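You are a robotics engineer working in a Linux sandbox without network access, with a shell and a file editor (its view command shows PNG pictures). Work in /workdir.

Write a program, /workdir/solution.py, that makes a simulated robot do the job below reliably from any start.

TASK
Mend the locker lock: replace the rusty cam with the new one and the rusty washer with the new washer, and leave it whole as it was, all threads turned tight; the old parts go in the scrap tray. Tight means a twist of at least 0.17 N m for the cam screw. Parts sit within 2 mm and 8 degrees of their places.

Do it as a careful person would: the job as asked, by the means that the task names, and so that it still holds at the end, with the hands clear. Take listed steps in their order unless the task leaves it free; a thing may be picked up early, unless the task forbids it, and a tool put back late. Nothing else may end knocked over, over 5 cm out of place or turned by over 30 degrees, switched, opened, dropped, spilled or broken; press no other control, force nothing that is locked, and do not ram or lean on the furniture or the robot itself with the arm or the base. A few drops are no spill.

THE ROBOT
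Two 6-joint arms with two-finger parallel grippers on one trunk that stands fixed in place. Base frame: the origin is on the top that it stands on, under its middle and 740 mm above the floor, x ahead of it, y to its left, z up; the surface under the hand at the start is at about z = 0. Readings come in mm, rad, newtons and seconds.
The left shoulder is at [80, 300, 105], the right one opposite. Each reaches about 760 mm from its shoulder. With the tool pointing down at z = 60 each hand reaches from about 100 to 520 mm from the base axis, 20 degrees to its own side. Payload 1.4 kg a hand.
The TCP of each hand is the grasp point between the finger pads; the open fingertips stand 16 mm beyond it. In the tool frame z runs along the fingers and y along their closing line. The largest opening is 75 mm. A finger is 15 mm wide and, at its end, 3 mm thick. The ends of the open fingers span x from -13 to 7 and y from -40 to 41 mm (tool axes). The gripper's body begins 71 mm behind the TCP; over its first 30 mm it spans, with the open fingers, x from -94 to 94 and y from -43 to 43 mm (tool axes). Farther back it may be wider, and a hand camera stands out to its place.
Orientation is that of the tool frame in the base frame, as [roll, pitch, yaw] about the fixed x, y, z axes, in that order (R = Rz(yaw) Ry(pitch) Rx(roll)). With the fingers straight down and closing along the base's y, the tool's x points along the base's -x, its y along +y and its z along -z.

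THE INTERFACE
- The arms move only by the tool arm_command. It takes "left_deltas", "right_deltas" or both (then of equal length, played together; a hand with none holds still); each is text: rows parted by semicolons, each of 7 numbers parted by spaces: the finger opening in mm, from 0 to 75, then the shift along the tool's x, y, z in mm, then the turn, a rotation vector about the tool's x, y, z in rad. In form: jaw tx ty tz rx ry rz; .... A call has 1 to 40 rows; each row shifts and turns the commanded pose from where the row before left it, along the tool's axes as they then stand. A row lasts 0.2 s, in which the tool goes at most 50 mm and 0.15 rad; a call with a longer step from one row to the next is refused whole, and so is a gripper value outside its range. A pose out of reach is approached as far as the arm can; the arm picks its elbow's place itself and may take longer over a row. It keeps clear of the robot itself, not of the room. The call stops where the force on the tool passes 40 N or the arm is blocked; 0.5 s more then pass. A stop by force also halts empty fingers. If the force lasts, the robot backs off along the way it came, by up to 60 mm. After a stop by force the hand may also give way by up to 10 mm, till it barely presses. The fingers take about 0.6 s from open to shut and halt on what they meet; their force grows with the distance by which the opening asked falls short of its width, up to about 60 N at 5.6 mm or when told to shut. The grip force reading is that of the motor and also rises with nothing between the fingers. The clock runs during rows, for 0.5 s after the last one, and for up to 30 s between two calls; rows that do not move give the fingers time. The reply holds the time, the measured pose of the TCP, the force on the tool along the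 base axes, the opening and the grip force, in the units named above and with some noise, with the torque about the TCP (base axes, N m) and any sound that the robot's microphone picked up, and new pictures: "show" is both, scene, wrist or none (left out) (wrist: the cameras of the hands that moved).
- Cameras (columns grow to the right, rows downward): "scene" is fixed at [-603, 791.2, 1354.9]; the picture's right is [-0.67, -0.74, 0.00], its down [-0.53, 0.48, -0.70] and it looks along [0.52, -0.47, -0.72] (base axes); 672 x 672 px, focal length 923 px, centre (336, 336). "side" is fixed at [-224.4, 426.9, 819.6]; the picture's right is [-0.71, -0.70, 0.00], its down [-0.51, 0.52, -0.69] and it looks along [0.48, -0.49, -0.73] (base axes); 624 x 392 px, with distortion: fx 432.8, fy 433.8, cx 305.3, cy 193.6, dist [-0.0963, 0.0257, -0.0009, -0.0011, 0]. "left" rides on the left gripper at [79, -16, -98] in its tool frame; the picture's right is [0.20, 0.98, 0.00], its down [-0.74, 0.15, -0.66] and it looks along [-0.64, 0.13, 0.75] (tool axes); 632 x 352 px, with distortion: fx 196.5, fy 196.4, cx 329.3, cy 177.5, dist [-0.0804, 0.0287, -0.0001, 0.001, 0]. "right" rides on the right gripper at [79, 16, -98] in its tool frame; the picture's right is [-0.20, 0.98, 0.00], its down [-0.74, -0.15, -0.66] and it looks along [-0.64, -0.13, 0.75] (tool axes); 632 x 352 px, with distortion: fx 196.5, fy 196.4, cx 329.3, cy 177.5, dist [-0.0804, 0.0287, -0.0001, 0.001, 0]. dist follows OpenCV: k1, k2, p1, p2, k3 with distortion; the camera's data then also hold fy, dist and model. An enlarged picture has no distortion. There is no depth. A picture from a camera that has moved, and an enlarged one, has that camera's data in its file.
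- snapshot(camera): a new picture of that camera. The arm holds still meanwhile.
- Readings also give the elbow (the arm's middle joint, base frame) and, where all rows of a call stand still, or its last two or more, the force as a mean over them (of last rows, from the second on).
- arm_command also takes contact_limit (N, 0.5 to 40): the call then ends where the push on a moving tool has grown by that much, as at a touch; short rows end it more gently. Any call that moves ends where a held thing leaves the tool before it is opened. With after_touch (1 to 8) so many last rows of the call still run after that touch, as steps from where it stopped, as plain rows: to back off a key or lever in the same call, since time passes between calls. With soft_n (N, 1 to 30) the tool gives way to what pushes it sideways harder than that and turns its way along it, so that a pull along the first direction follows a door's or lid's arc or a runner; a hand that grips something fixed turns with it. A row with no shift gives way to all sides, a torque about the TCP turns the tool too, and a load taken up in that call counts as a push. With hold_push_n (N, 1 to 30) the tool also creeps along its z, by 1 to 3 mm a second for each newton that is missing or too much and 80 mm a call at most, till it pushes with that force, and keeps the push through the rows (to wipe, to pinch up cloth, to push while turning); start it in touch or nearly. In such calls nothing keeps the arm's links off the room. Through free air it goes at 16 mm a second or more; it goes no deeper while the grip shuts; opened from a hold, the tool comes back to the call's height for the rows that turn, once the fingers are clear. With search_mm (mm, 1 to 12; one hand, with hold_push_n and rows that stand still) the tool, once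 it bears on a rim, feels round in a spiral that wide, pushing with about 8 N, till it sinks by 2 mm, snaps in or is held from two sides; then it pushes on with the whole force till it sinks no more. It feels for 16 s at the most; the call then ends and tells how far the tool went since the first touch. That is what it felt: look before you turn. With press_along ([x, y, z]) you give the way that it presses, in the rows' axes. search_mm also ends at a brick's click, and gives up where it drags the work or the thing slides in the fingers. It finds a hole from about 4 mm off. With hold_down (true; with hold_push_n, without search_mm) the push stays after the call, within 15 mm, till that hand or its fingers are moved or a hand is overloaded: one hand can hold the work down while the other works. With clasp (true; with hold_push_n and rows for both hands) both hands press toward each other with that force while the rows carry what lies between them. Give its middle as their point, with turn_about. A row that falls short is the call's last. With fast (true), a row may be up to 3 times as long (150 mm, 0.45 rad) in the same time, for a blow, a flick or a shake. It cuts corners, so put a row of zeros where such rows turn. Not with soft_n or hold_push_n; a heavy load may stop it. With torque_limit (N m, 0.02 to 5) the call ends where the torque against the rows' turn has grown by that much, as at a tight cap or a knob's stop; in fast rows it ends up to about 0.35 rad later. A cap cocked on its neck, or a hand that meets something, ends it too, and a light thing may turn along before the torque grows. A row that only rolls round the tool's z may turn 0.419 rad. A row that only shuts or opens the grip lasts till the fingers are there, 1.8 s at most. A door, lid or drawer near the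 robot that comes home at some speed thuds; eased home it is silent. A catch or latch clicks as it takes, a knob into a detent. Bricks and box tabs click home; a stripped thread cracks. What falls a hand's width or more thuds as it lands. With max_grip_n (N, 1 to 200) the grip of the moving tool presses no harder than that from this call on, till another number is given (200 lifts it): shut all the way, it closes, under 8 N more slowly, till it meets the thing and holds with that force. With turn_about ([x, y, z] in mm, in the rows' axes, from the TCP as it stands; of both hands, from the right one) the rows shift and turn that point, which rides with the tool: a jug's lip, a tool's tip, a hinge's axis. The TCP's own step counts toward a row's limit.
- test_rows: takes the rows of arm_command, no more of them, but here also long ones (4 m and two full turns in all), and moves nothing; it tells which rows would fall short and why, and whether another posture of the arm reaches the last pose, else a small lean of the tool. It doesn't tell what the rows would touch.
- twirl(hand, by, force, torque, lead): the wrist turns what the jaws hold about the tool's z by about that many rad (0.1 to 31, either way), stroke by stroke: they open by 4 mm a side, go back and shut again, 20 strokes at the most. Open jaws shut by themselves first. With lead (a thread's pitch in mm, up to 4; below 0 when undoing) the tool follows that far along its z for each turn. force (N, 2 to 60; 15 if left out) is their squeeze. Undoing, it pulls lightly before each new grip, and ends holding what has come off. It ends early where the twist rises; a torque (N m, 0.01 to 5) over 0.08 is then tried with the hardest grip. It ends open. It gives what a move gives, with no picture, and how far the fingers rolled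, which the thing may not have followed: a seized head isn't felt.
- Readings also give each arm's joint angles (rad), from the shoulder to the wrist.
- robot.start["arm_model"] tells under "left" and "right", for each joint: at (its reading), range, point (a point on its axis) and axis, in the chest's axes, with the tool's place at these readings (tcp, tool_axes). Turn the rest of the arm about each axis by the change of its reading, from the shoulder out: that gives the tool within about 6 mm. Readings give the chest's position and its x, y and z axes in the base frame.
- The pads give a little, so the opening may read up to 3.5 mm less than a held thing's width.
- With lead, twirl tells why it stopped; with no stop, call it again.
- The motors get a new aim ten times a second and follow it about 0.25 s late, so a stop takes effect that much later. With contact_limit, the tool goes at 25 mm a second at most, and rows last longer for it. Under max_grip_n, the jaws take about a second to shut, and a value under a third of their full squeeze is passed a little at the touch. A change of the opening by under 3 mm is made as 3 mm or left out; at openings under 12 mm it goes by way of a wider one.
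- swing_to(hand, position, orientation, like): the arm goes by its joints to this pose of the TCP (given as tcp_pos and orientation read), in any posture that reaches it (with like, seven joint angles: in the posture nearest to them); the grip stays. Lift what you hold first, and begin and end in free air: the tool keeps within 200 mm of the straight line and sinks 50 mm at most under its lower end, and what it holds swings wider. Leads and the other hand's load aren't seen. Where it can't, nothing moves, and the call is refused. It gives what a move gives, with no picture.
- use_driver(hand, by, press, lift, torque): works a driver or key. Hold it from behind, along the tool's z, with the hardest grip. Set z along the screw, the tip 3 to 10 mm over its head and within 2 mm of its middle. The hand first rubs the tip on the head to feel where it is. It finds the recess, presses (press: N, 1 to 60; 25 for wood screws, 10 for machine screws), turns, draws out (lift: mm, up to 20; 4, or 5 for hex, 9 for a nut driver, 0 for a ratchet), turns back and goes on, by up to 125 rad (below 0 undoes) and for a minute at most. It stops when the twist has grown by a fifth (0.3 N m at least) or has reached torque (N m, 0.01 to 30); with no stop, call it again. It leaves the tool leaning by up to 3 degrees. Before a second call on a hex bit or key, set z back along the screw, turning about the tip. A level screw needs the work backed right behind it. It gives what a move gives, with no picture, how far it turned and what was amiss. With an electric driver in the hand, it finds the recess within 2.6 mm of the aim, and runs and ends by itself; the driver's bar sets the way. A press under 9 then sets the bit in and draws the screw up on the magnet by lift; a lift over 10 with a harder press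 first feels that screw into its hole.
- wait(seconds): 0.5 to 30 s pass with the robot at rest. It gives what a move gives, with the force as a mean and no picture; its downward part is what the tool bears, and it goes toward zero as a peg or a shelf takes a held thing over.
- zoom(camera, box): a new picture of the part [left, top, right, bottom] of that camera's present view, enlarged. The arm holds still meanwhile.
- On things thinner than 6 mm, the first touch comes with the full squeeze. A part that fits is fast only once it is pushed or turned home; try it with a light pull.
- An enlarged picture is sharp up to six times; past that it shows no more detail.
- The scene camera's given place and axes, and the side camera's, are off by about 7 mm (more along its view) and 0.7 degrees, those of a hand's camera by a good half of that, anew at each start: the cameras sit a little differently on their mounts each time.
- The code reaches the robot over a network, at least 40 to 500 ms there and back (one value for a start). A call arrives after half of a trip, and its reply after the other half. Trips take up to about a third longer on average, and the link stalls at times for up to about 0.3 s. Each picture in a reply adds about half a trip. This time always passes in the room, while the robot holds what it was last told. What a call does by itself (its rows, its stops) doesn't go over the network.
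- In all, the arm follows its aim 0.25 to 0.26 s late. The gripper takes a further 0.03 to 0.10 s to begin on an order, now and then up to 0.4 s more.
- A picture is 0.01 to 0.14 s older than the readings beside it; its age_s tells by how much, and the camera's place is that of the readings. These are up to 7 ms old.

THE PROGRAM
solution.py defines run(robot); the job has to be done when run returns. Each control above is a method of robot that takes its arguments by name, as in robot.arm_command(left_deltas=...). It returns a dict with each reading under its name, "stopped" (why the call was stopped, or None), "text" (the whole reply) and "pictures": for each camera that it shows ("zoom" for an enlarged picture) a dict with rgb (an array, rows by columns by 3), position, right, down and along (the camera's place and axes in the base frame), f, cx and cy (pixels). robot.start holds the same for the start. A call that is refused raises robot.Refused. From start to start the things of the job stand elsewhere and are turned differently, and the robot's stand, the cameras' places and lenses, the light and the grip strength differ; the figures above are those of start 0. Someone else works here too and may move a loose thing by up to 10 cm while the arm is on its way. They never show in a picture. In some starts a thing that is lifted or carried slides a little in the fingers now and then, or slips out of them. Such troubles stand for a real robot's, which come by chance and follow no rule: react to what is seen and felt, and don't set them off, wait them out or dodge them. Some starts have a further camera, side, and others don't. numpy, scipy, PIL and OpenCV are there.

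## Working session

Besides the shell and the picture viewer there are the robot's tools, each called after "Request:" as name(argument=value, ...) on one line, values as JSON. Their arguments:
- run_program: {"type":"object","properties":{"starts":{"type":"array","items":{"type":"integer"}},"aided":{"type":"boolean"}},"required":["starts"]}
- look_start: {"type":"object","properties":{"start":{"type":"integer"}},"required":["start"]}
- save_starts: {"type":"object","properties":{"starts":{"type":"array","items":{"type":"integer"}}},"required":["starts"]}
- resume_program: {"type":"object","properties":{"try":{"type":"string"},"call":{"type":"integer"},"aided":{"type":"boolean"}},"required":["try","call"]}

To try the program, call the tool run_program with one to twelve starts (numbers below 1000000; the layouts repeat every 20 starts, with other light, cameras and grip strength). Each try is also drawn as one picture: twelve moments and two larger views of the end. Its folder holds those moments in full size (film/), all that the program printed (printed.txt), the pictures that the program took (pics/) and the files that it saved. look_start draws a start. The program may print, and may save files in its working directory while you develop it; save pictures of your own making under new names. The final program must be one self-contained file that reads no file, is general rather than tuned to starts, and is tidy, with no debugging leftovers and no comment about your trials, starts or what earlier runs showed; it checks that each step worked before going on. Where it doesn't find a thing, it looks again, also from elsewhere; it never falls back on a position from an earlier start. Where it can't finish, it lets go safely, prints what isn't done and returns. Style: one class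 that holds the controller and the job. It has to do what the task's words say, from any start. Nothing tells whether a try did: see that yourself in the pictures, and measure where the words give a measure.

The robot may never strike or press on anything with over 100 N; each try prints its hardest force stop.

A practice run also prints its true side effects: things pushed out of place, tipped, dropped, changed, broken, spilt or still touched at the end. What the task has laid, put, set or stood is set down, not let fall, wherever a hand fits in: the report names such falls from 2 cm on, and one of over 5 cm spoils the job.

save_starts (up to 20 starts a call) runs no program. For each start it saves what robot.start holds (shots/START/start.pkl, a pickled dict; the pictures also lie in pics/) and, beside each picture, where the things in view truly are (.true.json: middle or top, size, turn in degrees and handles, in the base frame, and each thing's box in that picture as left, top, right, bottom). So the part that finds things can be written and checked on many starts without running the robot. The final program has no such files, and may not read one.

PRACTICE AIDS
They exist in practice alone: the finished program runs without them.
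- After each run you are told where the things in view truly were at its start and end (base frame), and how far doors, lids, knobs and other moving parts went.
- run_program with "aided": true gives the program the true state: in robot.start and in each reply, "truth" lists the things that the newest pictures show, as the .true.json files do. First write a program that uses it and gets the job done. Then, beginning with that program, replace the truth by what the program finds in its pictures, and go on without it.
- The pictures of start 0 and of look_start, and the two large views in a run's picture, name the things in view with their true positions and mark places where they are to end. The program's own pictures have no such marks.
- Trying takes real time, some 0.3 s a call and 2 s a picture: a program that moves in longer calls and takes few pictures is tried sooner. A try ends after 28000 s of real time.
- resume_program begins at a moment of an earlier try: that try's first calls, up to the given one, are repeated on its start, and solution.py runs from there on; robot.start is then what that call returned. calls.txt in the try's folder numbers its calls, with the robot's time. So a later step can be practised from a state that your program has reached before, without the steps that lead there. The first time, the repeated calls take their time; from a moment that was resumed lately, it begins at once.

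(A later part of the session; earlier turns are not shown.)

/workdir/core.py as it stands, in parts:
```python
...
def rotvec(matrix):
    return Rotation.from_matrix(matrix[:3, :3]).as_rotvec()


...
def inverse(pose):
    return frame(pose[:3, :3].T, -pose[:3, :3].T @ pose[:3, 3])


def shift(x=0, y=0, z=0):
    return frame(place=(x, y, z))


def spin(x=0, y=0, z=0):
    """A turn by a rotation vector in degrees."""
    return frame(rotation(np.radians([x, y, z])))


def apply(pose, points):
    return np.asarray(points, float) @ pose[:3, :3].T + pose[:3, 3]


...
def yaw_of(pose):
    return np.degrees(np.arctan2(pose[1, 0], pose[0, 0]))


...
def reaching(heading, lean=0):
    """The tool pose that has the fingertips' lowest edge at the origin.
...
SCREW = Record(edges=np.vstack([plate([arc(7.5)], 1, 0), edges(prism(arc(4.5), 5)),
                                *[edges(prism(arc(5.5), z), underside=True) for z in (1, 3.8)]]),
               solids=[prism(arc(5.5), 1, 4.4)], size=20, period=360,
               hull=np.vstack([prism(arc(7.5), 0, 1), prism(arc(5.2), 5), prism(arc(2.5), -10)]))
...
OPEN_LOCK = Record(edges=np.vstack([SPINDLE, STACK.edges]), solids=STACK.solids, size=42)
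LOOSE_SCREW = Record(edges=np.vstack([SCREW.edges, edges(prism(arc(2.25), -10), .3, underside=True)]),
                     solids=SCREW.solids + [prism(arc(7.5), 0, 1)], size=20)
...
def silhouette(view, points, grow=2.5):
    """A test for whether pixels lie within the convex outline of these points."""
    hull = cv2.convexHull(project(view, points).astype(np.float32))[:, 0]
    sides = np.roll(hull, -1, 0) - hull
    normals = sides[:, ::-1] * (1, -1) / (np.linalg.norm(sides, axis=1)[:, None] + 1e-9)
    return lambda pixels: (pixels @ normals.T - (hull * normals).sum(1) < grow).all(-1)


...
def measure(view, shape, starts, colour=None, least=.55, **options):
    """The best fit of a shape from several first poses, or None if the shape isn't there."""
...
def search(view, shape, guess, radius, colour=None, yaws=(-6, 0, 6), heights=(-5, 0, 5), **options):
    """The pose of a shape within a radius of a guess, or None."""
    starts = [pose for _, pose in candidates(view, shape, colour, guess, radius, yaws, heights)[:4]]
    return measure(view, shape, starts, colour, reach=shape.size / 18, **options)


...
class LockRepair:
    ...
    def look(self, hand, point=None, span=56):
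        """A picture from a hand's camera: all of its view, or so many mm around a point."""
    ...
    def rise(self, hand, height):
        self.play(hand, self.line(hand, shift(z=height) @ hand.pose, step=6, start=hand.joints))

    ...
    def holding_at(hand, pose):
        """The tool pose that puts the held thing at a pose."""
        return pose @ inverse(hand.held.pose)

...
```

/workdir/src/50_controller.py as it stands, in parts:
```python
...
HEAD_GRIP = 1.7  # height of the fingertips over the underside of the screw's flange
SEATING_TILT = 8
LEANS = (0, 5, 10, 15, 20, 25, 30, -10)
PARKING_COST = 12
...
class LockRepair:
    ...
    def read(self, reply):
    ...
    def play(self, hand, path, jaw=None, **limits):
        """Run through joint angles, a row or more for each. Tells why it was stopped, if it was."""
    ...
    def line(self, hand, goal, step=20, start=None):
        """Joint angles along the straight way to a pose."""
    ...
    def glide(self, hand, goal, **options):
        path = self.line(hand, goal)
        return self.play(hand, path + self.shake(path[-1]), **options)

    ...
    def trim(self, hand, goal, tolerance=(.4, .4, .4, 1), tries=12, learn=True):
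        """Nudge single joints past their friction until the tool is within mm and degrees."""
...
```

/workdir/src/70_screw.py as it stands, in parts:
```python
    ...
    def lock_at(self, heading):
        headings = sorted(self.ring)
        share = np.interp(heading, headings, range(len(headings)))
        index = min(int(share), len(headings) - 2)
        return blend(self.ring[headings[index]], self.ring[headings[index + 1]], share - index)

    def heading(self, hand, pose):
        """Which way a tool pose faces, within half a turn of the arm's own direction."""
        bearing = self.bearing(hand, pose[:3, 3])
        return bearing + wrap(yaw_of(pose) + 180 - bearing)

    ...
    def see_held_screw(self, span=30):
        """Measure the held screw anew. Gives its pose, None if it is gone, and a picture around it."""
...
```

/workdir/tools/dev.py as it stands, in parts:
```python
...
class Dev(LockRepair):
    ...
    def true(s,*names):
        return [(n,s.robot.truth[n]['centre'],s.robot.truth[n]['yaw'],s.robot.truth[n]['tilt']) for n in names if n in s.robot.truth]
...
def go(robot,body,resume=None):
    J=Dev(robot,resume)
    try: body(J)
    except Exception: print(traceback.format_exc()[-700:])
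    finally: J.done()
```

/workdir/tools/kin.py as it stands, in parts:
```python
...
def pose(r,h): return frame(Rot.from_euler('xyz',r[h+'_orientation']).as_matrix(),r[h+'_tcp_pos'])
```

```bash
cd /workdir && cat src/60_sight.py src/70_screw.py src/75_parts.py src/78_seat.py src/90_job.py
```

```text
    def park(self, hand):
        self.travel(hand, shift(360, 400 * hand.side, 115) @ reaching(15 * hand.side), settle=False)

    # -- sight

    def look(self, hand, point=None, span=56):
        """A picture from a hand's camera: all of its view, or so many mm around a point."""
        half, middle = hand.size / 2, hand.size / 2
        if point is not None:
            local = apply(inverse(hand.pose @ hand.mount), point)
            depth = max(local[2], 30)
            half = half * np.clip(span * hand.focal / depth / hand.size[1], 1 / 6, 1)
            middle = np.clip(hand.centre + hand.focal * local[:2] / depth, half, hand.size - half)
        box = [int(round(x)) for x in (*(middle - half), *(middle + half))]
        picture = self.robot.zoom(camera=hand.name, box=box)["pictures"]["zoom"]
        hand.pose = camera_pose(picture) @ inverse(hand.stated_mount)
        view = make_view(picture, hand.pose @ hand.mount)
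        view.screens = [silhouette(view, apply(hand.pose, solid), 4) for solid in finger_solids(hand.width)]
        return view

    def calibrate(self, hand):
        """Find out where the camera truly sits on the hand, from where it sees the fingertips."""
        for x, y, heading in VIEWPOINTS:
            self.travel(hand, self.viewpoint(hand, x, y, heading), settle=False, jaw=60)
            self.read(self.robot.wait(seconds=.5))
            at_rest = hand.pose
            view = self.look(hand, apply(hand.pose, (3, 0, 8)), 55)
            hand.stated_mount = inverse(at_rest) @ hand.pose @ hand.stated_mount
            view.screens, tips = [], hand.pose @ shift(z=16)
            seen = search(view, fingertips(hand.width), tips, 20, yaws=(0,), heights=range(-9, 10, 3),
                          least=.64, slack=(9, 9, 9, .05, .05, .05))
            if seen is not None:
                hand.mount = shift(*-(inverse(tips) @ seen)[:3, 3]) @ hand.mount
                return
        raise Unfinished(f"the {hand.name} camera doesn't show its fingers")

    @staticmethod
    def viewpoint(hand, x, y, heading):
        return shift(x, y * hand.side, 140) @ reaching(-heading * hand.side)

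    def spot(self, hand, names):
        """Search a hand's whole view for things and note where they are. Returns those not found."""
        wide, missing = self.look(hand), []
        ground = shift(*apply(hand.pose, (-20, 0, 0))[:2])
        for name in names:
            shape, colour, heights = THINGS[name]
            ranked, tried = candidates(wide, shape, colour, ground, 230, range(0, shape.period, 12), heights), []
            for score, guess in ranked:
                if score < .38 or len(tried) == 2:
                    break
                if all(np.linalg.norm(guess[:2, 3] - other) > 30 for other in tried):
                    tried.append(guess[:2, 3])
                    if self.locate(hand, name, guess, 20) is not None:
                        break
            if name not in self.places:
                missing.append(name)
        return missing

    def locate(self, hand, name, guess, radius):
        """Measure a thing that lies about level near a guess, and note where it is. None if it doesn't."""
        shape, colour, _ = THINGS[name]
        view = self.look(hand, guess[:3, 3], 1.3 * shape.size + 1.6 * radius)
        pose = search(view, shape, level(guess), radius, colour, range(0, shape.period, 10), (-12, 0, 12))
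        if pose is None or not -25 < pose[2, 3] < 90:
            return None
        self.places[name] = pose
        return pose

    def survey(self, names, hands=None):
        """Look from one place after another until all these things are found."""
        for name in names:
            self.places.pop(name, None)
        for viewpoints in (VIEWPOINTS[:3], VIEWPOINTS[3:]):
            for hand in hands or self.hands:
                self.make_room(hand)
                for viewpoint in viewpoints:
                    self.travel(hand, self.viewpoint(hand, *viewpoint), settle=False)
                    names = self.spot(hand, names)
                    if not names:
                        return
        raise Unfinished("not found: " + ", ".join(names))

    def make_room(self, hand):
        other = self.left if hand is self.right else self.right
        if other.pose[1, 3] * other.side < 280:
            self.park(other)

    # -- the screw

    def see_lock(self, hand, guess, radius=8, screw_height=None):
        """The pose of the cam on its washer, by a close look."""
        for wider in (0, 15, 30):
            view = self.look(hand, apply(guess, (9, 0, 0)), 44 + 1.6 * (radius + wider))
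            if screw_height is not None:
                view.screens.append(silhouette(view, apply(guess @ shift(z=screw_height), SCREW.hull[:-49])))
            pose = search(view, STACK, guess, radius + wider)
            if pose is not None:
                return pose, view
        raise Unfinished("the lock isn't to be seen")

    def over_lock(self, lock, heading, height):
        return lock @ shift(z=height) @ reaching(heading - yaw_of(lock))

    def map_lock(self):
        """Measure the lock all along a stroke, as the readings' error changes with the wrist's turn."""
        hand, lock = self.right, level(self.places["lock"])
        headings = self.bearing(hand, lock[:3, 3]) + np.linspace(STROKE, -STROKE, 5)
        self.travel(hand, self.over_lock(lock, headings[0], 50), settle=False, jaw=50)
        lock = self.see_lock(hand, lock, 40)[0]
        for heading in headings:
            self.play(hand, self.orbit(hand, lambda _: lock, heading, 22))
            lock = self.ring[heading] = self.see_lock(hand, lock, 12)[0]
        self.places["lock"] = hand.lock = self.ring[headings[2]]

    def lock_at(self, heading):
        headings = sorted(self.ring)
        share = np.interp(heading, headings, range(len(headings)))
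        index = min(int(share), len(headings) - 2)
        return blend(self.ring[headings[index]], self.ring[headings[index + 1]], share - index)

    def heading(self, hand, pose):
        """Which way a tool pose faces, within half a turn of the arm's own direction."""
        bearing = self.bearing(hand, pose[:3, 3])
        return bearing + wrap(yaw_of(pose) + 180 - bearing)

    def orbit(self, hand, lock_at, heading, height):
        """The way of the open hand round the lock's axis to a heading, at a height over the cam."""
        first = self.heading(hand, hand.command)
        path = self.line(hand, self.over_lock(lock_at(first), first, height))
        for between in np.linspace(first, heading, int(abs(heading - first) / 7.5) + 2)[1:]:
            path += self.line(hand, self.over_lock(lock_at(between), between, height), start=path[-1])
        return path

    def twist(self, turn, pull=0, step=7.5, **limits):
        """Turn the gripped screw by so many degrees (undoing if above 0), aiming mm above its thread."""
        hand = self.right
        first = self.heading(hand, hand.pose)
        grip = inverse(self.lock_at(first)) @ hand.pose
        path = [hand.aim]
        for angle in np.linspace(0, turn, int(abs(turn) / step) + 2):
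            goal = self.lock_at(first + angle) @ shift(z=PITCH * angle / 360) @ spin(z=angle) @ grip
            path += self.line(hand, shift(z=pull) @ goal, start=path[-1])
        return self.play(hand, path[1:], **limits), goal

    def see_screw(self, heading, height):
        """The screw's pose in the lock and its height over the cam, which is about the one given."""
        hand = self.right
        lock, view = self.see_lock(hand, self.lock_at(heading), 5, height)
        view.screens.pop()
        starts = [lock @ shift(z=max(height + more, 0)) for more in (0, -.8, .8, -1.6, 1.6)]
        screw = measure(view, SCREW, starts, least=.4, slack=(.15, .15, 1, .1, .1, .1), reach=.5)
        if screw is None:
            return None, height
        return screw, (inverse(lock) @ screw)[2, 3]

    def grip_screw(self, heading, height):
        """Take the head of the screw that stands in the lock. Returns the screw's height."""
        hand = self.right
        for attempt in range(4):
            self.play(hand, self.orbit(hand, self.lock_at, heading, height + 10), jaw=24)
            screw, height = self.see_screw(heading, height)
            if screw is None:
                continue
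            goal = self.over_lock(screw, heading, HEAD_GRIP)
            self.trim(hand, goal, (1.2, 1.2, .55, 2.5))
            self.set_jaw(hand, 0)
            if 7.5 < hand.width < 11:
                return height
            self.set_jaw(hand, 24)
        raise Unfinished("the screw's head can't be gripped")

    def unscrew(self):
        """Undo the screw stroke by stroke under a light pull, until it comes away in the fingers."""
        hand, height = self.right, 0
        for _ in range(30):
            height = self.grip_screw(min(self.ring), height)
            stopped, threaded = self.twist(2 * STROKE, pull=14)
            if stopped is None and (hand.pose - threaded)[2, 3] > 4:
                hand.held = Record(name="screw", width=11, pose=inverse(shift(z=HEAD_GRIP) @ reaching(0)))
                return
            if stopped is None:
                self.twist(-15, pull=8)
                height += PITCH * (2 * STROKE - 15) / 360
            self.set_jaw(hand, 24)
        raise Unfinished("the screw doesn't come out")


    def see_held_screw(self, span=30):
        """Measure the held screw anew. Gives its pose, None if it is gone, and a picture around it."""
        hand = self.right
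        view = self.look(hand, apply(hand.pose @ hand.held.pose, (0, 0, 25 - span)), span)
        if hand.width < 6:
            return None, view
        usual = hand.pose @ inverse(shift(z=HEAD_GRIP) @ reaching(0))
        starts = [usual @ shift(x, 0, 2.5) @ spin(y=tilt) @ shift(z=-2.5)
                  for x in np.arange(-2.8, 3, .7) for tilt in (0, -9, 9, -18, 18)]
        screw = measure(view, LOOSE_SCREW, starts, least=.5, slack=(1, 1, .2, 1, 4, .01), reach=.5)
        if screw is not None:
            hand.held.pose = inverse(hand.pose) @ screw
            view.screens.append(silhouette(view, apply(screw, SCREW.hull), 4))
        return screw, view

    # -- planning

    def obstacles(self, hand, name):
        found = [(np.eye(4), MAST), (level(self.lock_for(hand)), DOOR), (self.places["board"], FITTINGS)]
        if name == "new washer":
            found.append((self.places["board"] @ shift(24.5, 25, 11), SPARE_CAM))
        return [(inverse(pose @ shift(*top)), np.array([length, width]) / 2, radius)
                for pose, boxes in found for top, length, width, radius in boxes]

    def lock_for(self, hand):
        return self.places["lock"] if hand.lock is None else hand.lock

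    def awkwardness(self, hand, pose, opening, obstacles):
        """What speaks against a tool pose: a lean, a far-turned wrist, and things close to the hand."""
        roll = abs(self.heading(hand, pose) - self.bearing(hand, pose[:3, 3]))
        slope = np.degrees(np.arcsin(pose[2, 1]))
        cost = (tilt_of(pose) / 9) ** 2 + (slope / 7) ** 2 + (roll / 70) ** 4
        points = apply(pose, hand_points(opening))
        for into, half, radius in obstacles:
            local = apply(into, points)
            beside = np.linalg.norm(np.maximum(np.abs(local[:, :2]) - half, 0), axis=1) - radius
            inside = np.minimum((np.abs(local[:, :2]) - half).max(1), 0)
            gap = np.maximum(beside + inside, local[:, 2]).min()
            cost += 12 * np.exp(-max(gap, -6) / 3) + 2 * np.exp(-max(gap, 0) / 15)
        return cost

    def within_reach(self, hand, pose, slack):
        outward = spin(z=self.bearing(hand, pose[:3, 3]))[:3, 0]
        above = shift(*outward * slack) @ shift(z=HOVER) @ pose
        return (all(self.solve(hand, each, margin=.08) is not None for each in (pose, above))
                and self.overhead(hand, pose) is not None)

    def plan_grip(self, hand, name, slack):
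        """The best way for a hand to hold a part, also at the lock if it is to go there, or None."""
        shape, part, obstacles = THINGS[name][0], self.places[name], self.obstacles(hand, name)
        seats = [self.lock_for(hand) @ spin(z=yaw) for yaw in range(0, 360, shape.period)]
        options = []
        for (heading, offset, width, cost), lean, play in product(shape.grips, LEANS, (14, 7)):
            grip = shift(offset, 0, -GRIP_DEPTH) @ reaching(heading, lean)
            poses = [part @ grip]
            cost += self.awkwardness(hand, poses[0], width + play, obstacles) + 14 / play
            if name in NEW_PARTS:
                more, seat = min((self.awkwardness(hand, seat @ grip, width, ()), k)
                                 for k, seat in enumerate(seats))
                cost, poses = cost + more + (lean / 9) ** 2, poses + [seats[seat] @ grip]
            options.append(Record(cost=cost, hand=hand, grip=grip, width=width, opening=width + play,
                                  poses=poses))
        for option in sorted(options, key=lambda each: each.cost):
            if all(self.within_reach(hand, pose, slack) for pose in option.poses):
                return option
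        return None

    def plan_drop(self, hand, slack):
        """The best tool pose for laying a part in the tray, or None."""
        tray, options = self.places["tray"], []
        for x, y, turn, lean in product((-27, 0, 27), (-17, 0, 17), (-40, 0, 40), LEANS):
            spot = apply(tray, (x, y, -26))
            pose = shift(*spot) @ reaching(self.bearing(hand, spot) + turn, lean)
            crowded = sum(8 * np.exp(-np.hypot(x - a, y - b) / 30) for a, b in self.scrapped)
            options.append(Record(cost=self.awkwardness(hand, pose, 40, ()) + crowded + abs(y) / 17,
                                  pose=pose, spot=(x, y)))
        for option in sorted(options, key=lambda each: each.cost):
            if self.within_reach(hand, option.pose, slack):
                return option
        return None

    def choose_hand(self, name):
        """The hand for a part. The right one has to put the screw away first, which counts against it."""
        costs = {}
        for index, hand in enumerate(self.hands):
            plans = [self.plan_grip(hand, name, 15)]
            plans += [] if name in NEW_PARTS else [self.plan_drop(hand, 15)]
            if None not in plans:
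                costs[index] = sum(plan.cost for plan in plans) + (PARKING_COST if hand.held else 0)
        if not costs:
            raise Unfinished(f"the {name} is out of reach")
        return self.hands[min(costs, key=costs.get)]

    # -- carrying parts

    def see_part(self, hand, name, guess, radius):
        """The pose of a cam or washer near a guess, or None. It may lean on something."""
        shape, colour, _ = THINGS[name]
        view = self.look(hand, apply(guess, (shape.size - 32, 0, 0)), 1.2 * shape.size + 1.6 * radius)
        yaws = range(0, shape.period, 10) if radius > 10 else (-6, 0, 6)
        best = candidates(view, shape, colour, guess, radius, yaws, (-radius / 2, 0, radius / 2))[:3]
        starts = [pose for _, pose in best]
        starts += [starts[0] @ spin(*tilt) for tilt in arc(16)[:-1:8] if radius > 10]
        pose = measure(view, shape, starts, colour, reach=2)
        if pose is None:
            return None
        turn = yaw_of(inverse(guess) @ pose)
        self.places[name] = pose @ spin(z=wrap(turn, shape.period) - turn)
        return self.places[name]

    def see_held(self, hand, also=None):
        """Measure the held plate anew. Gives its pose, None if it is gone, and the picture."""
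        held = hand.held
        shape, colour, _ = THINGS[held.name]
        guess = hand.pose @ held.pose
        middle = apply(guess, (shape.size - 32, 0, 0))
        if also is None:
            view = self.look(hand, middle, 1.4 * shape.size)
        else:
            view = self.look(hand, (middle + also) / 2, 70)
        if hand.width < held.width - 6:
            return None, view
        guess = hand.pose @ held.pose
        pose = measure(view, shape, [guess], colour, least=.75, reach=1.2, slack=(3, 3, 3, 6, 6, 6))
        if pose is None:
            ranked = candidates(view, shape, colour, guess, 8, (-12, 0, 12))
            starts = [each @ spin(*tilt) for _, each in ranked for tilt in ((0, 0), *arc(16)[:-1:12])]
            pose = measure(view, shape, [guess] + starts, colour)
        if pose is not None:
            held.pose = inverse(hand.pose) @ pose
        return pose, view

    def pick(self, hand, name):
        """Take a cam or washer by its rim. Tells whether it is in the fingers."""
        self.make_room(hand)
        plan = self.plan_grip(hand, name, 15)
        if plan is None:
            return False
        self.travel(hand, shift(z=HOVER + 10) @ plan.poses[0], settle=False, jaw=60)
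        if self.see_part(hand, name, self.places[name], 40) is None:
            return False
        if np.linalg.norm((self.places[name] - self.places["board"])[:2, 3]) < 130:
            self.locate(hand, "board", self.places["board"], 40)
        plan = self.plan_grip(hand, name, 5)
        if plan is None:
            return False
        above = shift(z=HOVER) @ plan.poses[0]
        if np.linalg.norm(self.miss(hand.command, above)[3:]) > .5:
            self.travel(hand, above, settle=False)
            if self.see_part(hand, name, self.places[name], 15) is None:
                return False
        self.glide(hand, shift(z=18) @ self.places[name] @ plan.grip, jaw=plan.opening)
        for height, tolerance in ((7, (1, 1, 1.5, 2)), (0, (1, 1, .45, 2))):
            part = self.see_part(hand, name, self.places[name], 7)
            if part is None:
                return False
            self.trim(hand, part @ shift(z=height) @ plan.grip, tolerance, learn=height > 0)
        self.set_jaw(hand, 0)
        if -4 < hand.width - plan.width < 1.5:
            hand.held = Record(name=name, width=plan.width, pose=inverse(plan.grip))
            self.rise(hand, HOVER)
            if self.see_held(hand)[0] is not None:
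                return True
        self.let_go(hand, plan.opening)
        return False

    def rise(self, hand, height):
        self.play(hand, self.line(hand, shift(z=height) @ hand.pose, step=6, start=hand.joints))

    def let_go(self, hand, opening):
        """Take the push off the hand, open it and lift it away."""
        self.play(hand, [hand.joints])
        self.set_jaw(hand, opening)
        hand.held = None
        self.rise(hand, HOVER)

    def scrap(self, hand):
        """Lay the held part down in the tray."""
        plan = self.plan_drop(hand, 15)
        self.travel(hand, shift(z=60) @ plan.pose, settle=False)
        self.locate(hand, "tray", self.places["tray"], 40)
        plan = self.plan_drop(hand, 5)
        self.glide(hand, shift(z=45) @ plan.pose)
        self.play(hand, self.line(hand, shift(z=-8) @ plan.pose, step=8))
        self.scrapped.append(plan.spot)
        self.let_go(hand, hand.held.width + 10)

    # -- seating a plate

    @staticmethod
    def holding_at(hand, pose):
        """The tool pose that puts the held thing at a pose."""
        return pose @ inverse(hand.held.pose)

    @staticmethod
    def tipped(corner, x=0, y=0, z=0, share=1):
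        """A plate's pose on the lock, with one corner of its hole dipped and offsets toward that corner."""
        dip = np.array([-corner[1], corner[0]]) * SEATING_TILT * share / np.sqrt(2)
        return shift(x * corner[0], y * corner[1], z - 3) @ spin(*dip) @ shift(z=3)

    def plan_seating(self, hand, shape):
        """The turn of the held plate on the spindle and the corner to dip."""
        options = []
        for yaw, corner in product(range(0, 360, shape.period), product((1, -1), repeat=2)):
            poses = [self.holding_at(hand, self.lock_for(hand) @ spin(z=yaw) @ self.tipped(corner, share=k))
                     for k in (0, 1)]
            if all(self.within_reach(hand, pose, 0) for pose in poses):
                cost = sum(self.awkwardness(hand, pose, 30, ()) for pose in poses)
                options.append((cost + (shape is CAM) * corner[0], yaw, corner))
        return min(options)[1:] if options else None

    def hook_on(self, hand, corner):
        """Press the dipped corner over the spindle's, draw it up against it, and level the plate."""
        start = hand.pose @ hand.held.pose @ inverse(self.tipped(corner))
        path = [hand.joints]
        for x, y, z, share in ((0, 0, -12, 1), (-8, -8, -12, 1), (-13, -3, -12, 1), (-3, -13, -12, 1),
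                               (-11, -11, -12, 1), (-8, -8, -15, -.2), (2, -4, -18, 0), (-4, 2, -18, 0),
                               (-1.5, -1.5, -18, 0)):
            goal = self.holding_at(hand, start @ self.tipped(corner, x, y, z, share))
            path += self.line(hand, goal, step=2.5, start=path[-1])
        self.play(hand, path)

    def is_seated(self, hand, lock, depth):
        """Whether the held plate has sunk onto the spindle, by the arm's reading and by sight."""
        part, view = self.see_held(hand)
        if part is None or (inverse(lock) @ part)[2, 3] > 1.6 - depth / 2:
            return False
        spindle = part @ shift(z=depth)
        bore = search(view, BORE, spindle, 2, yaws=(0,), heights=(0,), least=.5, slack=(2, 2, *[.01] * 4))
        return bore is not None and np.linalg.norm((inverse(spindle) @ bore)[:2, 3]) < 1

    def seat(self, hand):
        """Put the held plate on the spindle. Tells whether it lies there."""
        shape = THINGS[hand.held.name][0]
        beneath, depth = (BARE_LOCK, 3) if shape is WASHER else (LOCK_WITH_WASHER, 0)
        yaw, corner = self.plan_seating(hand, shape)
        lock = self.lock_for(hand) @ spin(z=yaw)
        self.travel(hand, self.holding_at(hand, shift(z=40) @ lock), settle=False)
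        for offset in (1.3, 1.3, 2.2, .6, 1.3, 2.8):
            clear = 22 * (shape is CAM and hand.held.pose[0, 0] > .5)
            self.glide(hand, self.holding_at(hand, lock @ shift(0, clear, 35)))
            part, view = self.see_held(hand, lock[:3, 3])
            if part is None:
                return False
            view.screens.append(plate_screen(view, part, shape.outline))
            seen = search(view, beneath, lock, 12, yaws=(0,), heights=(-3, 0, 3), least=.5,
                          slack=(4, 4, 2, .7, .7, 1.5))
            if seen is None:
                continue
            lock = seen
            self.glide(hand, self.holding_at(hand, lock @ self.tipped(corner, offset, offset, 15)))
            for height, tolerance, tries in ((6, (.6, .6, 1.2, 1.2), 8), (3.2, (.7, .7, .9, 1.5), 3)):
                goal = self.holding_at(hand, lock @ self.tipped(corner, offset, offset, height))
                self.trim(hand, goal, tolerance, tries, learn=height > 5)
            self.hook_on(hand, corner)
            if self.is_seated(hand, lock, depth):
                self.let_go(hand, hand.held.width + 12)
                return True
            self.rise(hand, 20)
        return False
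    # -- the job

    def get_ready(self):
        names = ["tray", "new cam", "new washer", "board", "lock"]
        for hand in self.hands:
            self.make_room(hand)
            self.calibrate(hand)
            names = self.spot(hand, names)
        if names:
            self.survey(names, self.hands[::-1])
        self.make_room(self.right)


def run(robot):
    LockRepair(robot).run()
```

```bash
cd /workdir && cat tools/dev.py tools/exp.py tools/show.py; cat solution.py; cat build.sh; ls runs | tail -20
```

```text
import sys,pickle,glob,os,traceback; sys.path.insert(0,'/workdir')
import core
from core import *
np.set_printoptions(precision=2,suppress=True,linewidth=200)
LOG=open('log.txt','w')
def log(*a): print(*a,file=LOG,flush=True)
class Counted:
    def __init__(s,robot,n=0): s.r=robot;s.n=n;s.start=robot.start;s.Refused=robot.Refused;s.last=robot.start;s.truth={}
    def __getattr__(s,name):
        f=getattr(s.r,name)
        def call(**kw):
            r=f(**kw);s.n+=1
            if 'time_s' in r: s.last=r
            for t in r.get('truth',[]): s.truth[t['name']]=t
            if r.get('stopped'): log(s.n,'STOP',r['stopped'][:110])
            for l in r.get('text','').split('\n'):
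                if 'sound' in l or 'heard' in l: log(s.n,'SOUND',l)
            return r
        return call
NAMES={id(v):k for k,v in vars(core).items() if isinstance(v,Record)}
FITS=[];CUR=[None]
_measure=core.measure
def measure(view,shape,starts,colour=None,least=.55,**o):
    got=[];_fit=core.fit
    def fit(*a,**k): got.append(_fit(*a,**k));return got[-1]
    core.fit=fit
    try: r=_measure(view,shape,starts,colour,least,**o)
    finally: core.fit=_fit
    b=max(got,key=lambda f:f.score);J=CUR[0];n=NAMES.get(id(shape),'?')
    FITS.append((view.n,n,view.pose,b.pose,apply(b.pose,shown_edges(view,shape,b.pose)[:,:3]),r is not None))
    log(view.n,'  fit',n,'OK' if r is not None else 'NO',f'{b.score:.2f} {b.share:.2f}',b.pose[:3,3],f'yaw {yaw_of(b.pose):.1f}',np.degrees(b.pose[:2,2]).round(1))
    return r
core.measure=measure
class Dev(LockRepair):
    def __init__(s,robot,resume=None):
        CUR[0]=s;s.nudges=[]
        if resume is None: super().__init__(Counted(robot))
        else:
            d=pickle.load(open(resume,'rb'));n=d.pop('n');s.__dict__.update(d);s.robot=Counted(robot,n);s.nudges=[]
    def mark(s,name):
        d={k:v for k,v in s.__dict__.items() if k not in('robot','nudges')};d['n']=s.robot.n
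        pickle.dump(d,open(name+'.pkl','wb'));print('mark',name,s.robot.n,s.robot.last['time_s']);log('mark',name,s.robot.n)
    def look(s,*a,**k):
        v=super().look(*a,**k);v.n=s.robot.n;return v
    def nudge(s,hand,step,learn=True):
        q=hand.joints;b=hand.breakaway.copy();super().nudge(hand,step,learn);s.nudges.append((hand.name,step,hand.joints-q,b,learn))
    def trim(s,hand,goal,*a,**k):
        n=s.robot.n;e0=s.miss(hand.pose,goal);r=super().trim(hand,goal,*a,**k);e=s.miss(hand.pose,goal)
        log(s.robot.n,'  trim',r,s.robot.n-n,e0[:3].round(1),'->',e[:3],np.degrees(e[3:]).round(1));return r
    def say(s,*a):
        log(s.robot.n,*a)
    def true(s,*names):
        return [(n,s.robot.truth[n]['centre'],s.robot.truth[n]['yaw'],s.robot.truth[n]['tilt']) for n in names if n in s.robot.truth]
    def done(s): pickle.dump((FITS,s.nudges),open('fits.pkl','wb'))
def traced(name):
    def f(s,*a,**k):
        r=getattr(LockRepair,name)(s,*a,**k)
        log(s.robot.n,name,[x if isinstance(x,(str,int)) else round(x,2) if isinstance(x,float) else getattr(x,'name','.') for x in a],'->',r if isinstance(r,(str,bool,float,int,np.bool_)) else '','w',s.left.width,s.right.width,'t',s.robot.last['time_s']);return r
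    setattr(Dev,name,f)
for n in ('grip_screw','calibrate','map_lock','pick','scrap','let_go','seat','is_seated'): traced(n)
def hook_on(s,hand,corner):
    a=hand.pose@hand.held.pose;LockRepair.hook_on(s,hand,corner);log(s.robot.n,'  hook',corner,a[:3,3],'moved',(hand.pose@hand.held.pose-a)[:3,3],s.robot.last[hand.name+'_wrist_force'])
Dev.hook_on=hook_on
_pg=LockRepair.plan_grip
def plan_grip(s,hand,name,slack):
    p=_pg(s,hand,name,slack)
    log(s.robot.n,'  plan',hand.name,name,slack,p and f"cost {p.cost:.1f} h{wrap(yaw_of(p.grip)+180)%360:.0f} l{tilt_of(p.grip):.0f} open {p.opening}");return p
Dev.plan_grip=plan_grip
def go(robot,body,resume=None):
    J=Dev(robot,resume)
    try: body(J)
    except Exception: print(traceback.format_exc()[-700:])
    finally: J.done()
from dev import *
def fixmount(J):
    for h in J.hands:
        J.read(J.robot.wait(seconds=.5));a=h.pose;J.look(h,a[:3,3]);h.stated_mount=inverse(a)@h.pose@h.stated_mount
def resync(J,h,p=None):
    p=h.pose if p is None else p;q=J.solve(h,p,h.joints,-1)
    J.read(J.robot.swing_to(hand=h.name,position=list(p[:3,3]),orientation=list(Rotation.from_matrix(p[:3,:3]).as_euler('xyz')),like=list(np.insert(q,2,0))));h.aim=q;h.command=p
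def rel(h,lock):
    r=inverse(lock)@h.pose@h.held.pose;return np.r_[r[:3,3],np.degrees(rotvec(r))].round(1)
def st(J,h,lock):
    J.look(h,lock[:3,3],44);t=J.robot.truth[h.held.name]
    return f"\n    {J.robot.n} {rel(h,lock)} true {t['centre']} {t['yaw']} {t['tilt']} F {J.robot.last[h.name+'_wrist_force']}"
def trial(J,h,lock,method,e,yaw=0):
    n=J.robot.n;t=J.robot.last['time_s'];at=lambda p:J.holding_at(h,p)
    base=lock@shift(*e)@spin(z=yaw);tr=[]
    if method[0]=='tilt':
        _,th,off,D,S=method;u=np.array([1,1,0])/2**.5
        base=base@shift(*u*off)@shift(z=-3)@spin(*np.cross([0,0,1],u)*th)@shift(z=3)
    J.glide(h,at(shift(z=15)@base));J.trim(h,at(shift(z=5.5)@base),(.4,.4,.8,1),tries=8);tr.append(st(J,h,lock))
    if method[0]=='search':
        J.play(h,[h.joints])
        r=J.read(J.robot.arm_command(**{h.name+'_deltas':';'.join(['0 0 0 0 0 0 0']*3)},hold_push_n=method[1],search_mm=method[2]));J.forget_aim(h)
        log([l for l in r['text'].split('\n') if ':' not in l[:22] or 'stop' in l]);tr.append(st(J,h,lock));up=45
    else:
        J.trim(h,at(shift(z=2.6)@base),(.4,.4,.5,1),tries=3,learn=False);tr.append(st(J,h,lock));p=h.pose;up=25
        if method[0]=='tilt':
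            J.play(h,J.line(h,shift(z=-D)@p,step=4,start=h.joints));tr.append(st(J,h,lock))
            J.play(h,J.line(h,shift(*lock[:3,:3]@u*-S)@shift(z=-D)@p,step=1.5));tr.append(st(J,h,lock))
        else:
            _,D,A=method;path=J.line(h,shift(z=-D)@p,step=4,start=h.joints)
            for k in range(36): path+=J.line(h,shift(A*(k+12)/48*np.cos(k*.7),A*(k+12)/48*np.sin(k*.7),-D)@p,start=path[-1])
            J.play(h,path);tr.append(st(J,h,lock))
    ok=J.robot.truth[h.held.name]['centre'][2]
    J.play(h,J.line(h,shift(z=up)@h.pose,step=5,start=h.joints));resync(J,h)
    old=h.held.pose;s=J.see_held(h);d=inverse(old)@h.held.pose
    log('TRIAL',method,e,ok,*tr,'slip',d[:3,3].round(1),np.degrees(rotvec(d)).round(1),J.robot.n-n)
    print(method,e,ok,'slip',np.degrees(rotvec(d)).round(0),J.robot.n-n)
    return s is not None
def quick(J,h,lock,method,e,yaw=0,z0=5.5):
    n=J.robot.n;at=lambda p:J.holding_at(h,p);base=lock@shift(*e)@spin(z=yaw)
    J.glide(h,at(shift(z=z0+9)@base));J.trim(h,at(shift(z=z0)@base),(.4,.4,1,1),tries=6);a=rel(h,lock);t=J.robot.last['time_s'];x=''
    if method[0]=='search':
        J.play(h,[h.joints])
        r=J.read(J.robot.arm_command(**{h.name+'_deltas':';'.join(['0 0 0 0 0 0 0']*2)},hold_push_n=method[1],search_mm=method[2]));J.forget_aim(h)
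        x=[l.split(':')[-1] for l in r['text'].split('\n') if 'first touch' in l],r['stopped'];up=45
    else:
        J.play(h,J.line(h,shift(z=-method[1])@h.pose,step=2,start=h.joints));up=22
    b=rel(h,lock);t=J.robot.last['time_s']-t;f=J.robot.last[h.name+'_wrist_force']
    J.play(h,J.line(h,shift(z=up)@h.pose,step=8,start=h.joints));resync(J,h)
    print(method[0],a[:3],yaw,'->',b[:3],x,f[2],f'{t:.0f}s')
def screwin(J,h,lock,e,tilt=12,off=1,d=(1,0),S=11,D=12,pic=False):
    at=lambda p:J.holding_at(h,p);d=np.array(d,float);n=np.array([-d[1],d[0]])
    def tp(a=0,b=0,z=0,share=1): return shift(*(d*a+n*b),z)@spin(*n*tilt*share)@shift(z=10)
    tip=lambda:(inverse(lock)@h.pose@h.held.pose@shift(z=-10))[:3,3].round(1)
    base=lock@shift(*e);N=J.robot.n;o=[]
    J.glide(h,at(base@tp(-off,0,11)));J.trim(h,at(base@tp(-off,0,2.5)),(.6,.6,1,1.5),tries=6);J.trim(h,at(base@tp(-off,0,.3)),(.6,.6,.8,1.5),tries=3,learn=False);o.append(tip())
    start=h.pose@h.held.pose@inverse(tp())
    for leg in ([(0,0,-D,1)],[(S*.7,0,-D,1),(S,S*.4,-D,1),(S,-S*.4,-D,1),(S,0,-D,1)],[(S*.7,0,-D-2,0),(0,3,-D-4,0),(0,-3,-D-4,0),(1,0,-D-4,0)]):
        path=[h.aim]
        for a in leg: path+=J.line(h,at(start@tp(*a)),step=2.5,start=path[-1])
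        J.play(h,path);o.append(tip())
        if pic: J.look(h,lock[:3,3],24)
    print(e,tilt,d,*o,J.robot.n-N);return o[-1][2]<-2.6
"""show.py run_dir first_call last_call [cols width] : zoom pictures with their fits"""
import sys,pickle,glob; sys.path[:0]=['/workdir','/workdir/tools']
from data import *
def zooms(d):
    calls=[l.split() for l in open(d+'/calls.txt') if l.strip() and l.split()[0].isdigit()]
    ns=[int(c[0]) for c in calls if c[-1]=='zoom'];fs=sorted(glob.glob(d+'/pics/*zoom.png'),key=lambda f:int(f.split('/')[-1].split('_')[0]))
    return dict(zip(ns[-len(fs):],fs))
if __name__=='__main__':
    d=sys.argv[1];a,b=int(sys.argv[2]),int(sys.argv[3]);cols=int(sys.argv[4]) if len(sys.argv)>4 else 3;w=int(sys.argv[5]) if len(sys.argv)>5 else 500
    F=pickle.load(open(d+'/fits.pkl','rb'))[0];ims=[]
    for n,f in zooms(d).items():
        if not a<=n<=b: continue
        v=vw(f);im=v.rgb.copy();last={}
        for x in F:
            if x[0]==n: last[x[1]]=x
        for x in last.values():
            if len(sys.argv)>6: break
            v.pose=x[2]
            for px,py in project(v,x[4]): cv2.circle(im,(int(px),int(py)),1,(0,255,0) if x[5] else (255,0,255),-1)
        cv2.putText(im,str(n),(5,25),0,.9,(255,255,0),2);ims.append(im)
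    tile(ims,cols,width=w)
import sys; sys.path.insert(0,'/workdir/tools')
from exp import *
def body(J):
    h=J.right
    for k,(e,d) in enumerate((((0,0),(1,0)),((0,0),(-1,0)),((0,0),(0,1)),((0,0),(0,-1)))):
        screwin(J,h,J.lk,e,d=d,pic=True);J.rise(h,22)
    J.see_held_screw();print(np.degrees(rotvec(h.held.pose@spin(y=180))),h.held.pose[:3,3])
def run(robot): go(robot,body,'/workdir/runs/034_start3/above.pkl')
#!/bin/sh
cd /workdir && cat src/*.py > core.py && python3 -c "import core"
020_start3
020_start5
021_start5
022_start5
023_start5
024_start5
025_start5
026_start0
026_start3
026_start5
027_start3
028_start3
029_start3
030_start3
031_start3
032_start3
032_start5
033_start3
034_start3
035_start3
```

```bash
cd /workdir && cat runs/035_start3/printed.txt; cat runs/034_start3/printed.txt; tail -5 runs/035_start3/calls.txt; python3 tools/show.py runs/035_start3 293 340 3 500 x; ls runs/035_start3
```

```text
(0, 0) 12 [1. 0.] [-1.6  0.4  1.3] [-1.8  0.2  0.8] [ 1.1 -1.1  1. ] [-2.6 -0.4 -1.3] 12
(0, 0) 12 [-1.  0.] [0.8 0.5 0.4] [ 0.6  1.  -5.1] [-1.6  1.4 -5.8] [ 1.  -0.7 -4.9] 12
(0, 0) 12 [0. 1.] [-0.3 -0.7  0.8] [ 0.2 -3.1 -2.4] [-1.9 10.2 -5.1] [ -0.7   9.2 -10.3] 11
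(0, 0) 12 [ 0. -1.] [0.7 1.5 0.6] [ 1.   2.4 -3.9] [ 1.1 -1.6 -3.7] [-0.1 -5.1 -2.5] 13
[ 0.21  4.34 -0.02] [ 1.6   0.24 17.68]
[-0.06  1.23  0.  ] [ 1.33  0.07 17.69]
[ 1.37 -1.51  1.05]
[ 1.6   0.24 17.68]
[-0.71 -0.24 -0.1 ]
mark above 292 539.3
push [ 0.1 -0.  11.3] 0 -> [1.  0.9 8.8]  8.2 2s
push [ 0.2 -0.1 11.6] 0 -> [0.  1.7 8.8]  7.4 2s
push [-1.7 -0.3 12.1] 0 -> [-0.6  1.7  8.8]  6.5 2s
push [-0.7  0.3 10.9] 0 -> [-0.4  1.1  8.6]  6.8 2s
push [-1.2 -1.5 11.7] 0 -> [-1.4  0.3  8.9]  9.0 2s
push [ 1.9 -0.6 11.8] 0 -> [2.4 0.7 9. ]  8.3 2s
push [-2.7 -0.6 12.8] 0 -> [-2.1  0.5  8.8]  5.0 2s
[0.34 1.22 0.  ] [ 1.28  0.15 17.7 ]
341 615.3 s zoom
342 618.7 s arm_command
343 618.8 s zoom
344 620.2 s arm_command
345 620.2 s zoom
calls.txt
film
film.png
fits.pkl
log.txt
pics
printed.txt
solution.py
```

View /workdir/start0/pics/000_scene.png

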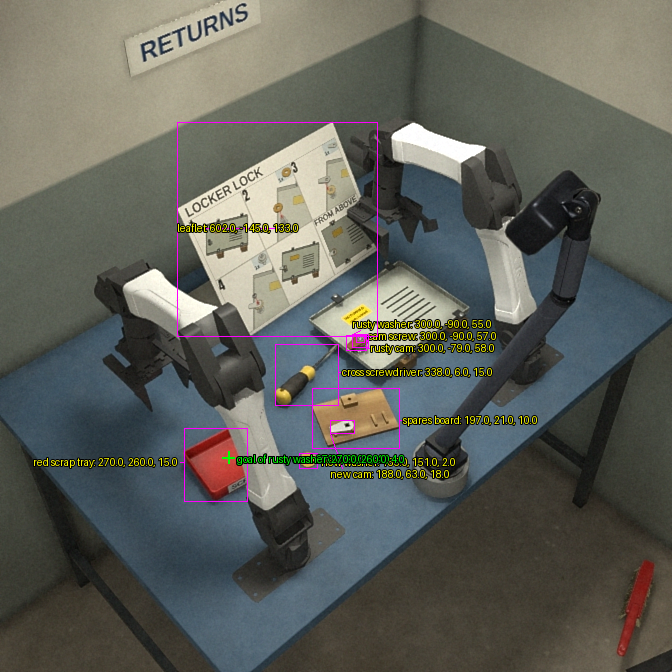

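View /workdir/pics/a.png

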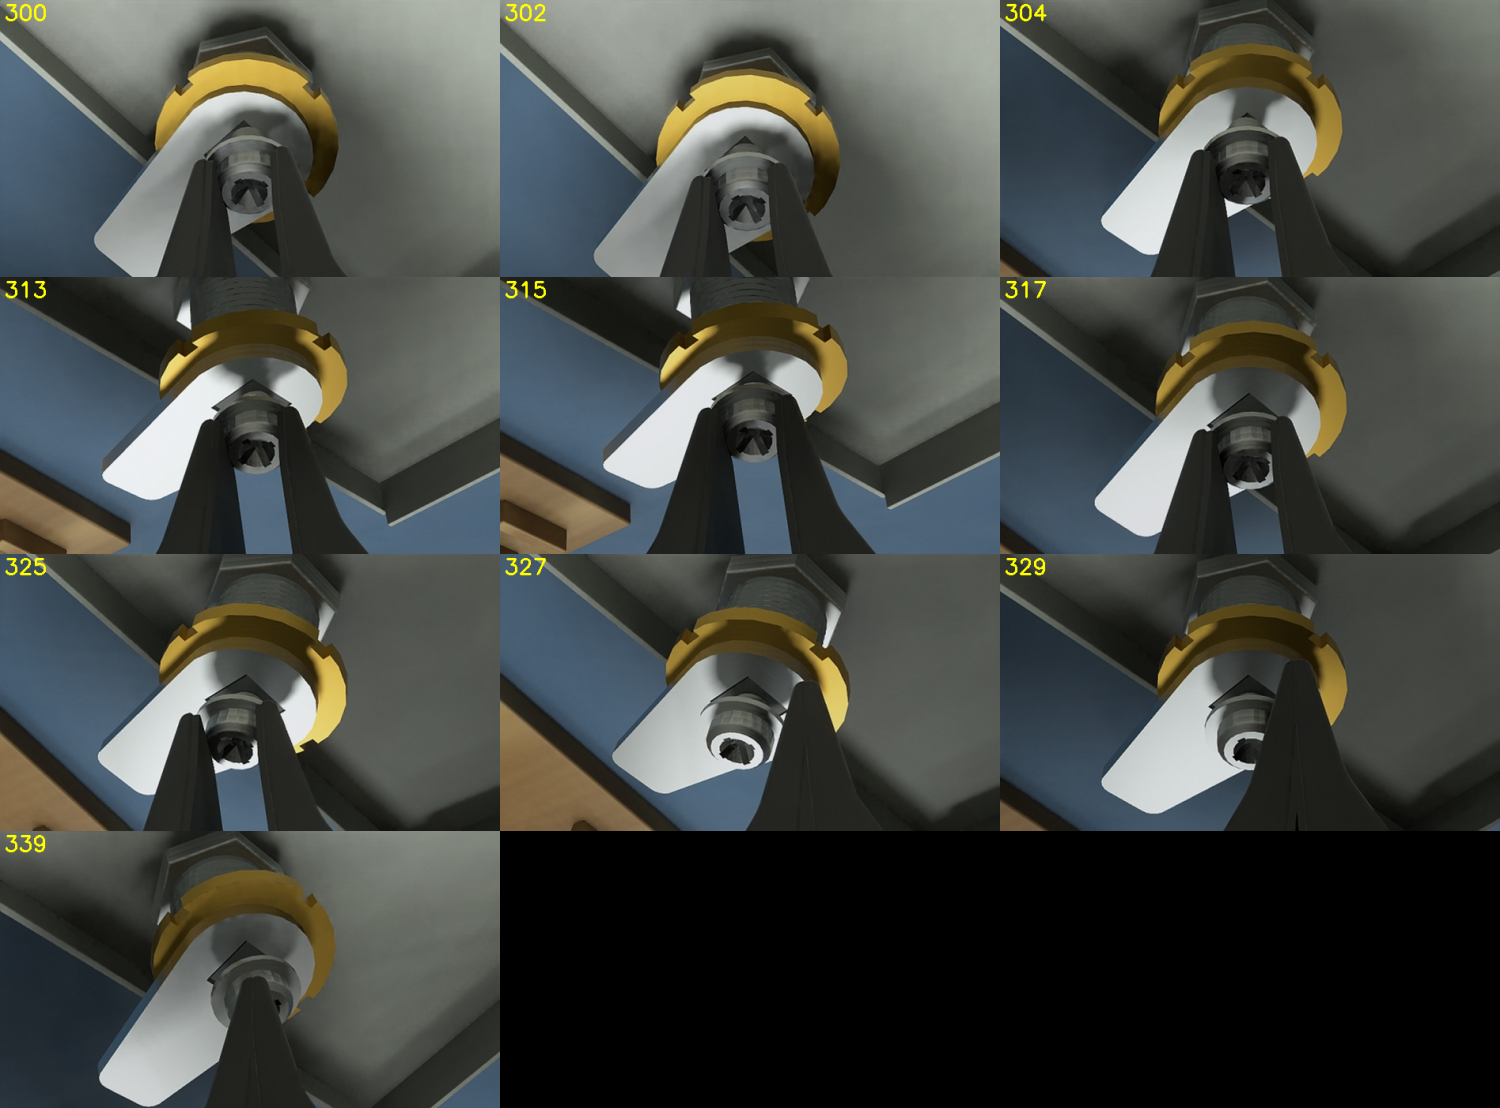

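```bash
cd /workdir && python3 - <<'E'
import re
p='src/70_screw.py';s=open(p).read()
i=s.index('\n    def see_held_screw')
s=s[:i]+'''    def see_held_screw(self, also=None):
        """Measure the held screw anew. Gives its pose, None if it is gone, and the picture."""
        hand = self.right
        middle = apply(hand.pose @ hand.held.pose, (0, 0, -5))
        view = self.look(hand, middle, 40) if also is None else self.look(hand, (middle + also) / 2, 52)
        if hand.width < 6:
            return None, view
        usual = hand.pose @ inverse(shift(z=HEAD_GRIP) @ reaching(0))
        starts = [usual @ shift(x, 0, 2.5) @ spin(y=tilt) @ shift(z=-2.5)
                  for x in np.arange(-2.8, 3, .7) for tilt in (0, -9, 9, -18, 18)]
        screw = measure(view, LOOSE_SCREW, starts, least=.5, slack=(1, 1, .2, 1, 4, .01), reach=.5)
        if screw is not None:
            hand.held.pose = inverse(hand.pose) @ screw
            view.screens.append(silhouette(view, apply(screw, SCREW.hull), 4))
        return screw, view

    def see_hole(self, shape, guess, radius):
        """Measure the held screw and the thing with the hole beneath it. Gives the latter, or None."""
        screw, view = self.see_held_screw(guess[:3, 3])
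        if screw is None:
            return None
        return search(view, shape, guess, radius, yaws=(-4, 0, 4), heights=(-radius / 3, 0, radius / 3),
                      least=.5, slack=(4, 4, 3, 1, 1, 2))

    @staticmethod
    def slanted(x=0, y=0, z=0, share=1):
        """The screw's pose with its tip so far from a hole, and its head leaning toward -x."""
        return shift(x, y, z) @ spin(y=-SCREW_TILT * share) @ shift(z=10)

    def dip_in(self, hole):
        """Press the tip's edge into the hole, draw it up against the wall, and stand the screw up."""
        hand = self.right
        start = hand.pose @ hand.held.pose @ inverse(self.slanted())
        path = [hand.joints]
        for leg in ([(0, 0, -12, 1)], [(-7, 0, -12, 1), (-9, 4, -12, 1), (-9, -4, -12, 1), (-9, 0, -12, 1)],
                    [(-6, 0, -14, 0), (0, 3, -16, 0), (0, -3, -16, 0), (0, 0, -16, 0)]):
            for step in leg:
                goal = self.holding_at(hand, start @ self.slanted(*step))
                path += self.line(hand, goal, step=2.5, start=path[-1])
            self.play(hand, path)
            path = [hand.aim]
'''
open(p,'w').write(s+'\n')
p='src/50_controller.py';s=open(p).read()
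s=s.replace("SEATING_TILT = 8\n","SEATING_TILT, SCREW_TILT = 8, 12\n");open(p,'w').write(s)
E
./build.sh
cat >> tools/exp.py <<'E'
def tipv(J,h,lock,shape=None):
    l=J.see_hole(shape or OPEN_LOCK,lock,4)
    if l is None: return 'none'
    f=l@spin(z=J.heading(h,h.pose)-yaw_of(l));r=inverse(f)@h.pose@h.held.pose@shift(z=-10);return np.r_[r[:3,3],np.degrees(rotvec(r))[:2]].round(1)
def tipr(J,h,f):
    return (inverse(f)@h.pose@h.held.pose@shift(z=-10))[:3,3].round(1)
E
cat > solution.py <<'E'
import sys; sys.path.insert(0,'/workdir/tools')
from exp import *
def body(J):
    h=J.right;H=max(J.ring);lock=J.lock_at(H);at=lambda p:J.holding_at(h,p)
    face=lambda l:l@spin(z=H-yaw_of(l))
    for k,(off,e) in enumerate(((1,0),(1,0),(1,1),(1,-1),(2,0),(0,0))):
        J.glide(h,at(face(lock)@J.slanted(off,e,9)))
        lock=J.see_hole(OPEN_LOCK,lock,8);f=face(lock)
        J.trim(h,at(f@J.slanted(off,e,2.5)),(.6,.6,1,1.5),tries=6);print(k,'hover',tipr(J,h,f),tipv(J,h,lock))
        J.trim(h,at(f@J.slanted(off,e,.5)),(.6,.6,.8,1.5),tries=3,learn=False);print('  low',tipr(J,h,f),tipv(J,h,lock))
        start=h.pose@h.held.pose@inverse(J.slanted());path=[h.joints]
        for leg in ([(0, 0, -12, 1)], [(-7, 0, -12, 1), (-9, 4, -12, 1), (-9, -4, -12, 1), (-9, 0, -12, 1)],[(-6, 0, -14, 0), (0, 3, -16, 0), (0, -3, -16, 0), (0, 0, -16, 0)]):
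            for step in leg: path+=J.line(h,at(start@J.slanted(*step)),step=2.5,start=path[-1])
            J.play(h,path);path=[h.aim];print('  leg',tipr(J,h,f),tipv(J,h,lock),J.robot.n)
        z=h.pose[2,3];J.rise(h,18);print('  rose',(h.pose[2,3]-z).round(1),h.width,J.true('cam screw'))
        if h.pose[2,3]-z<5 or h.width<6: break
def run(robot): go(robot,body,'/workdir/runs/034_start3/above.pkl')
E
```

```text
(no output)
```

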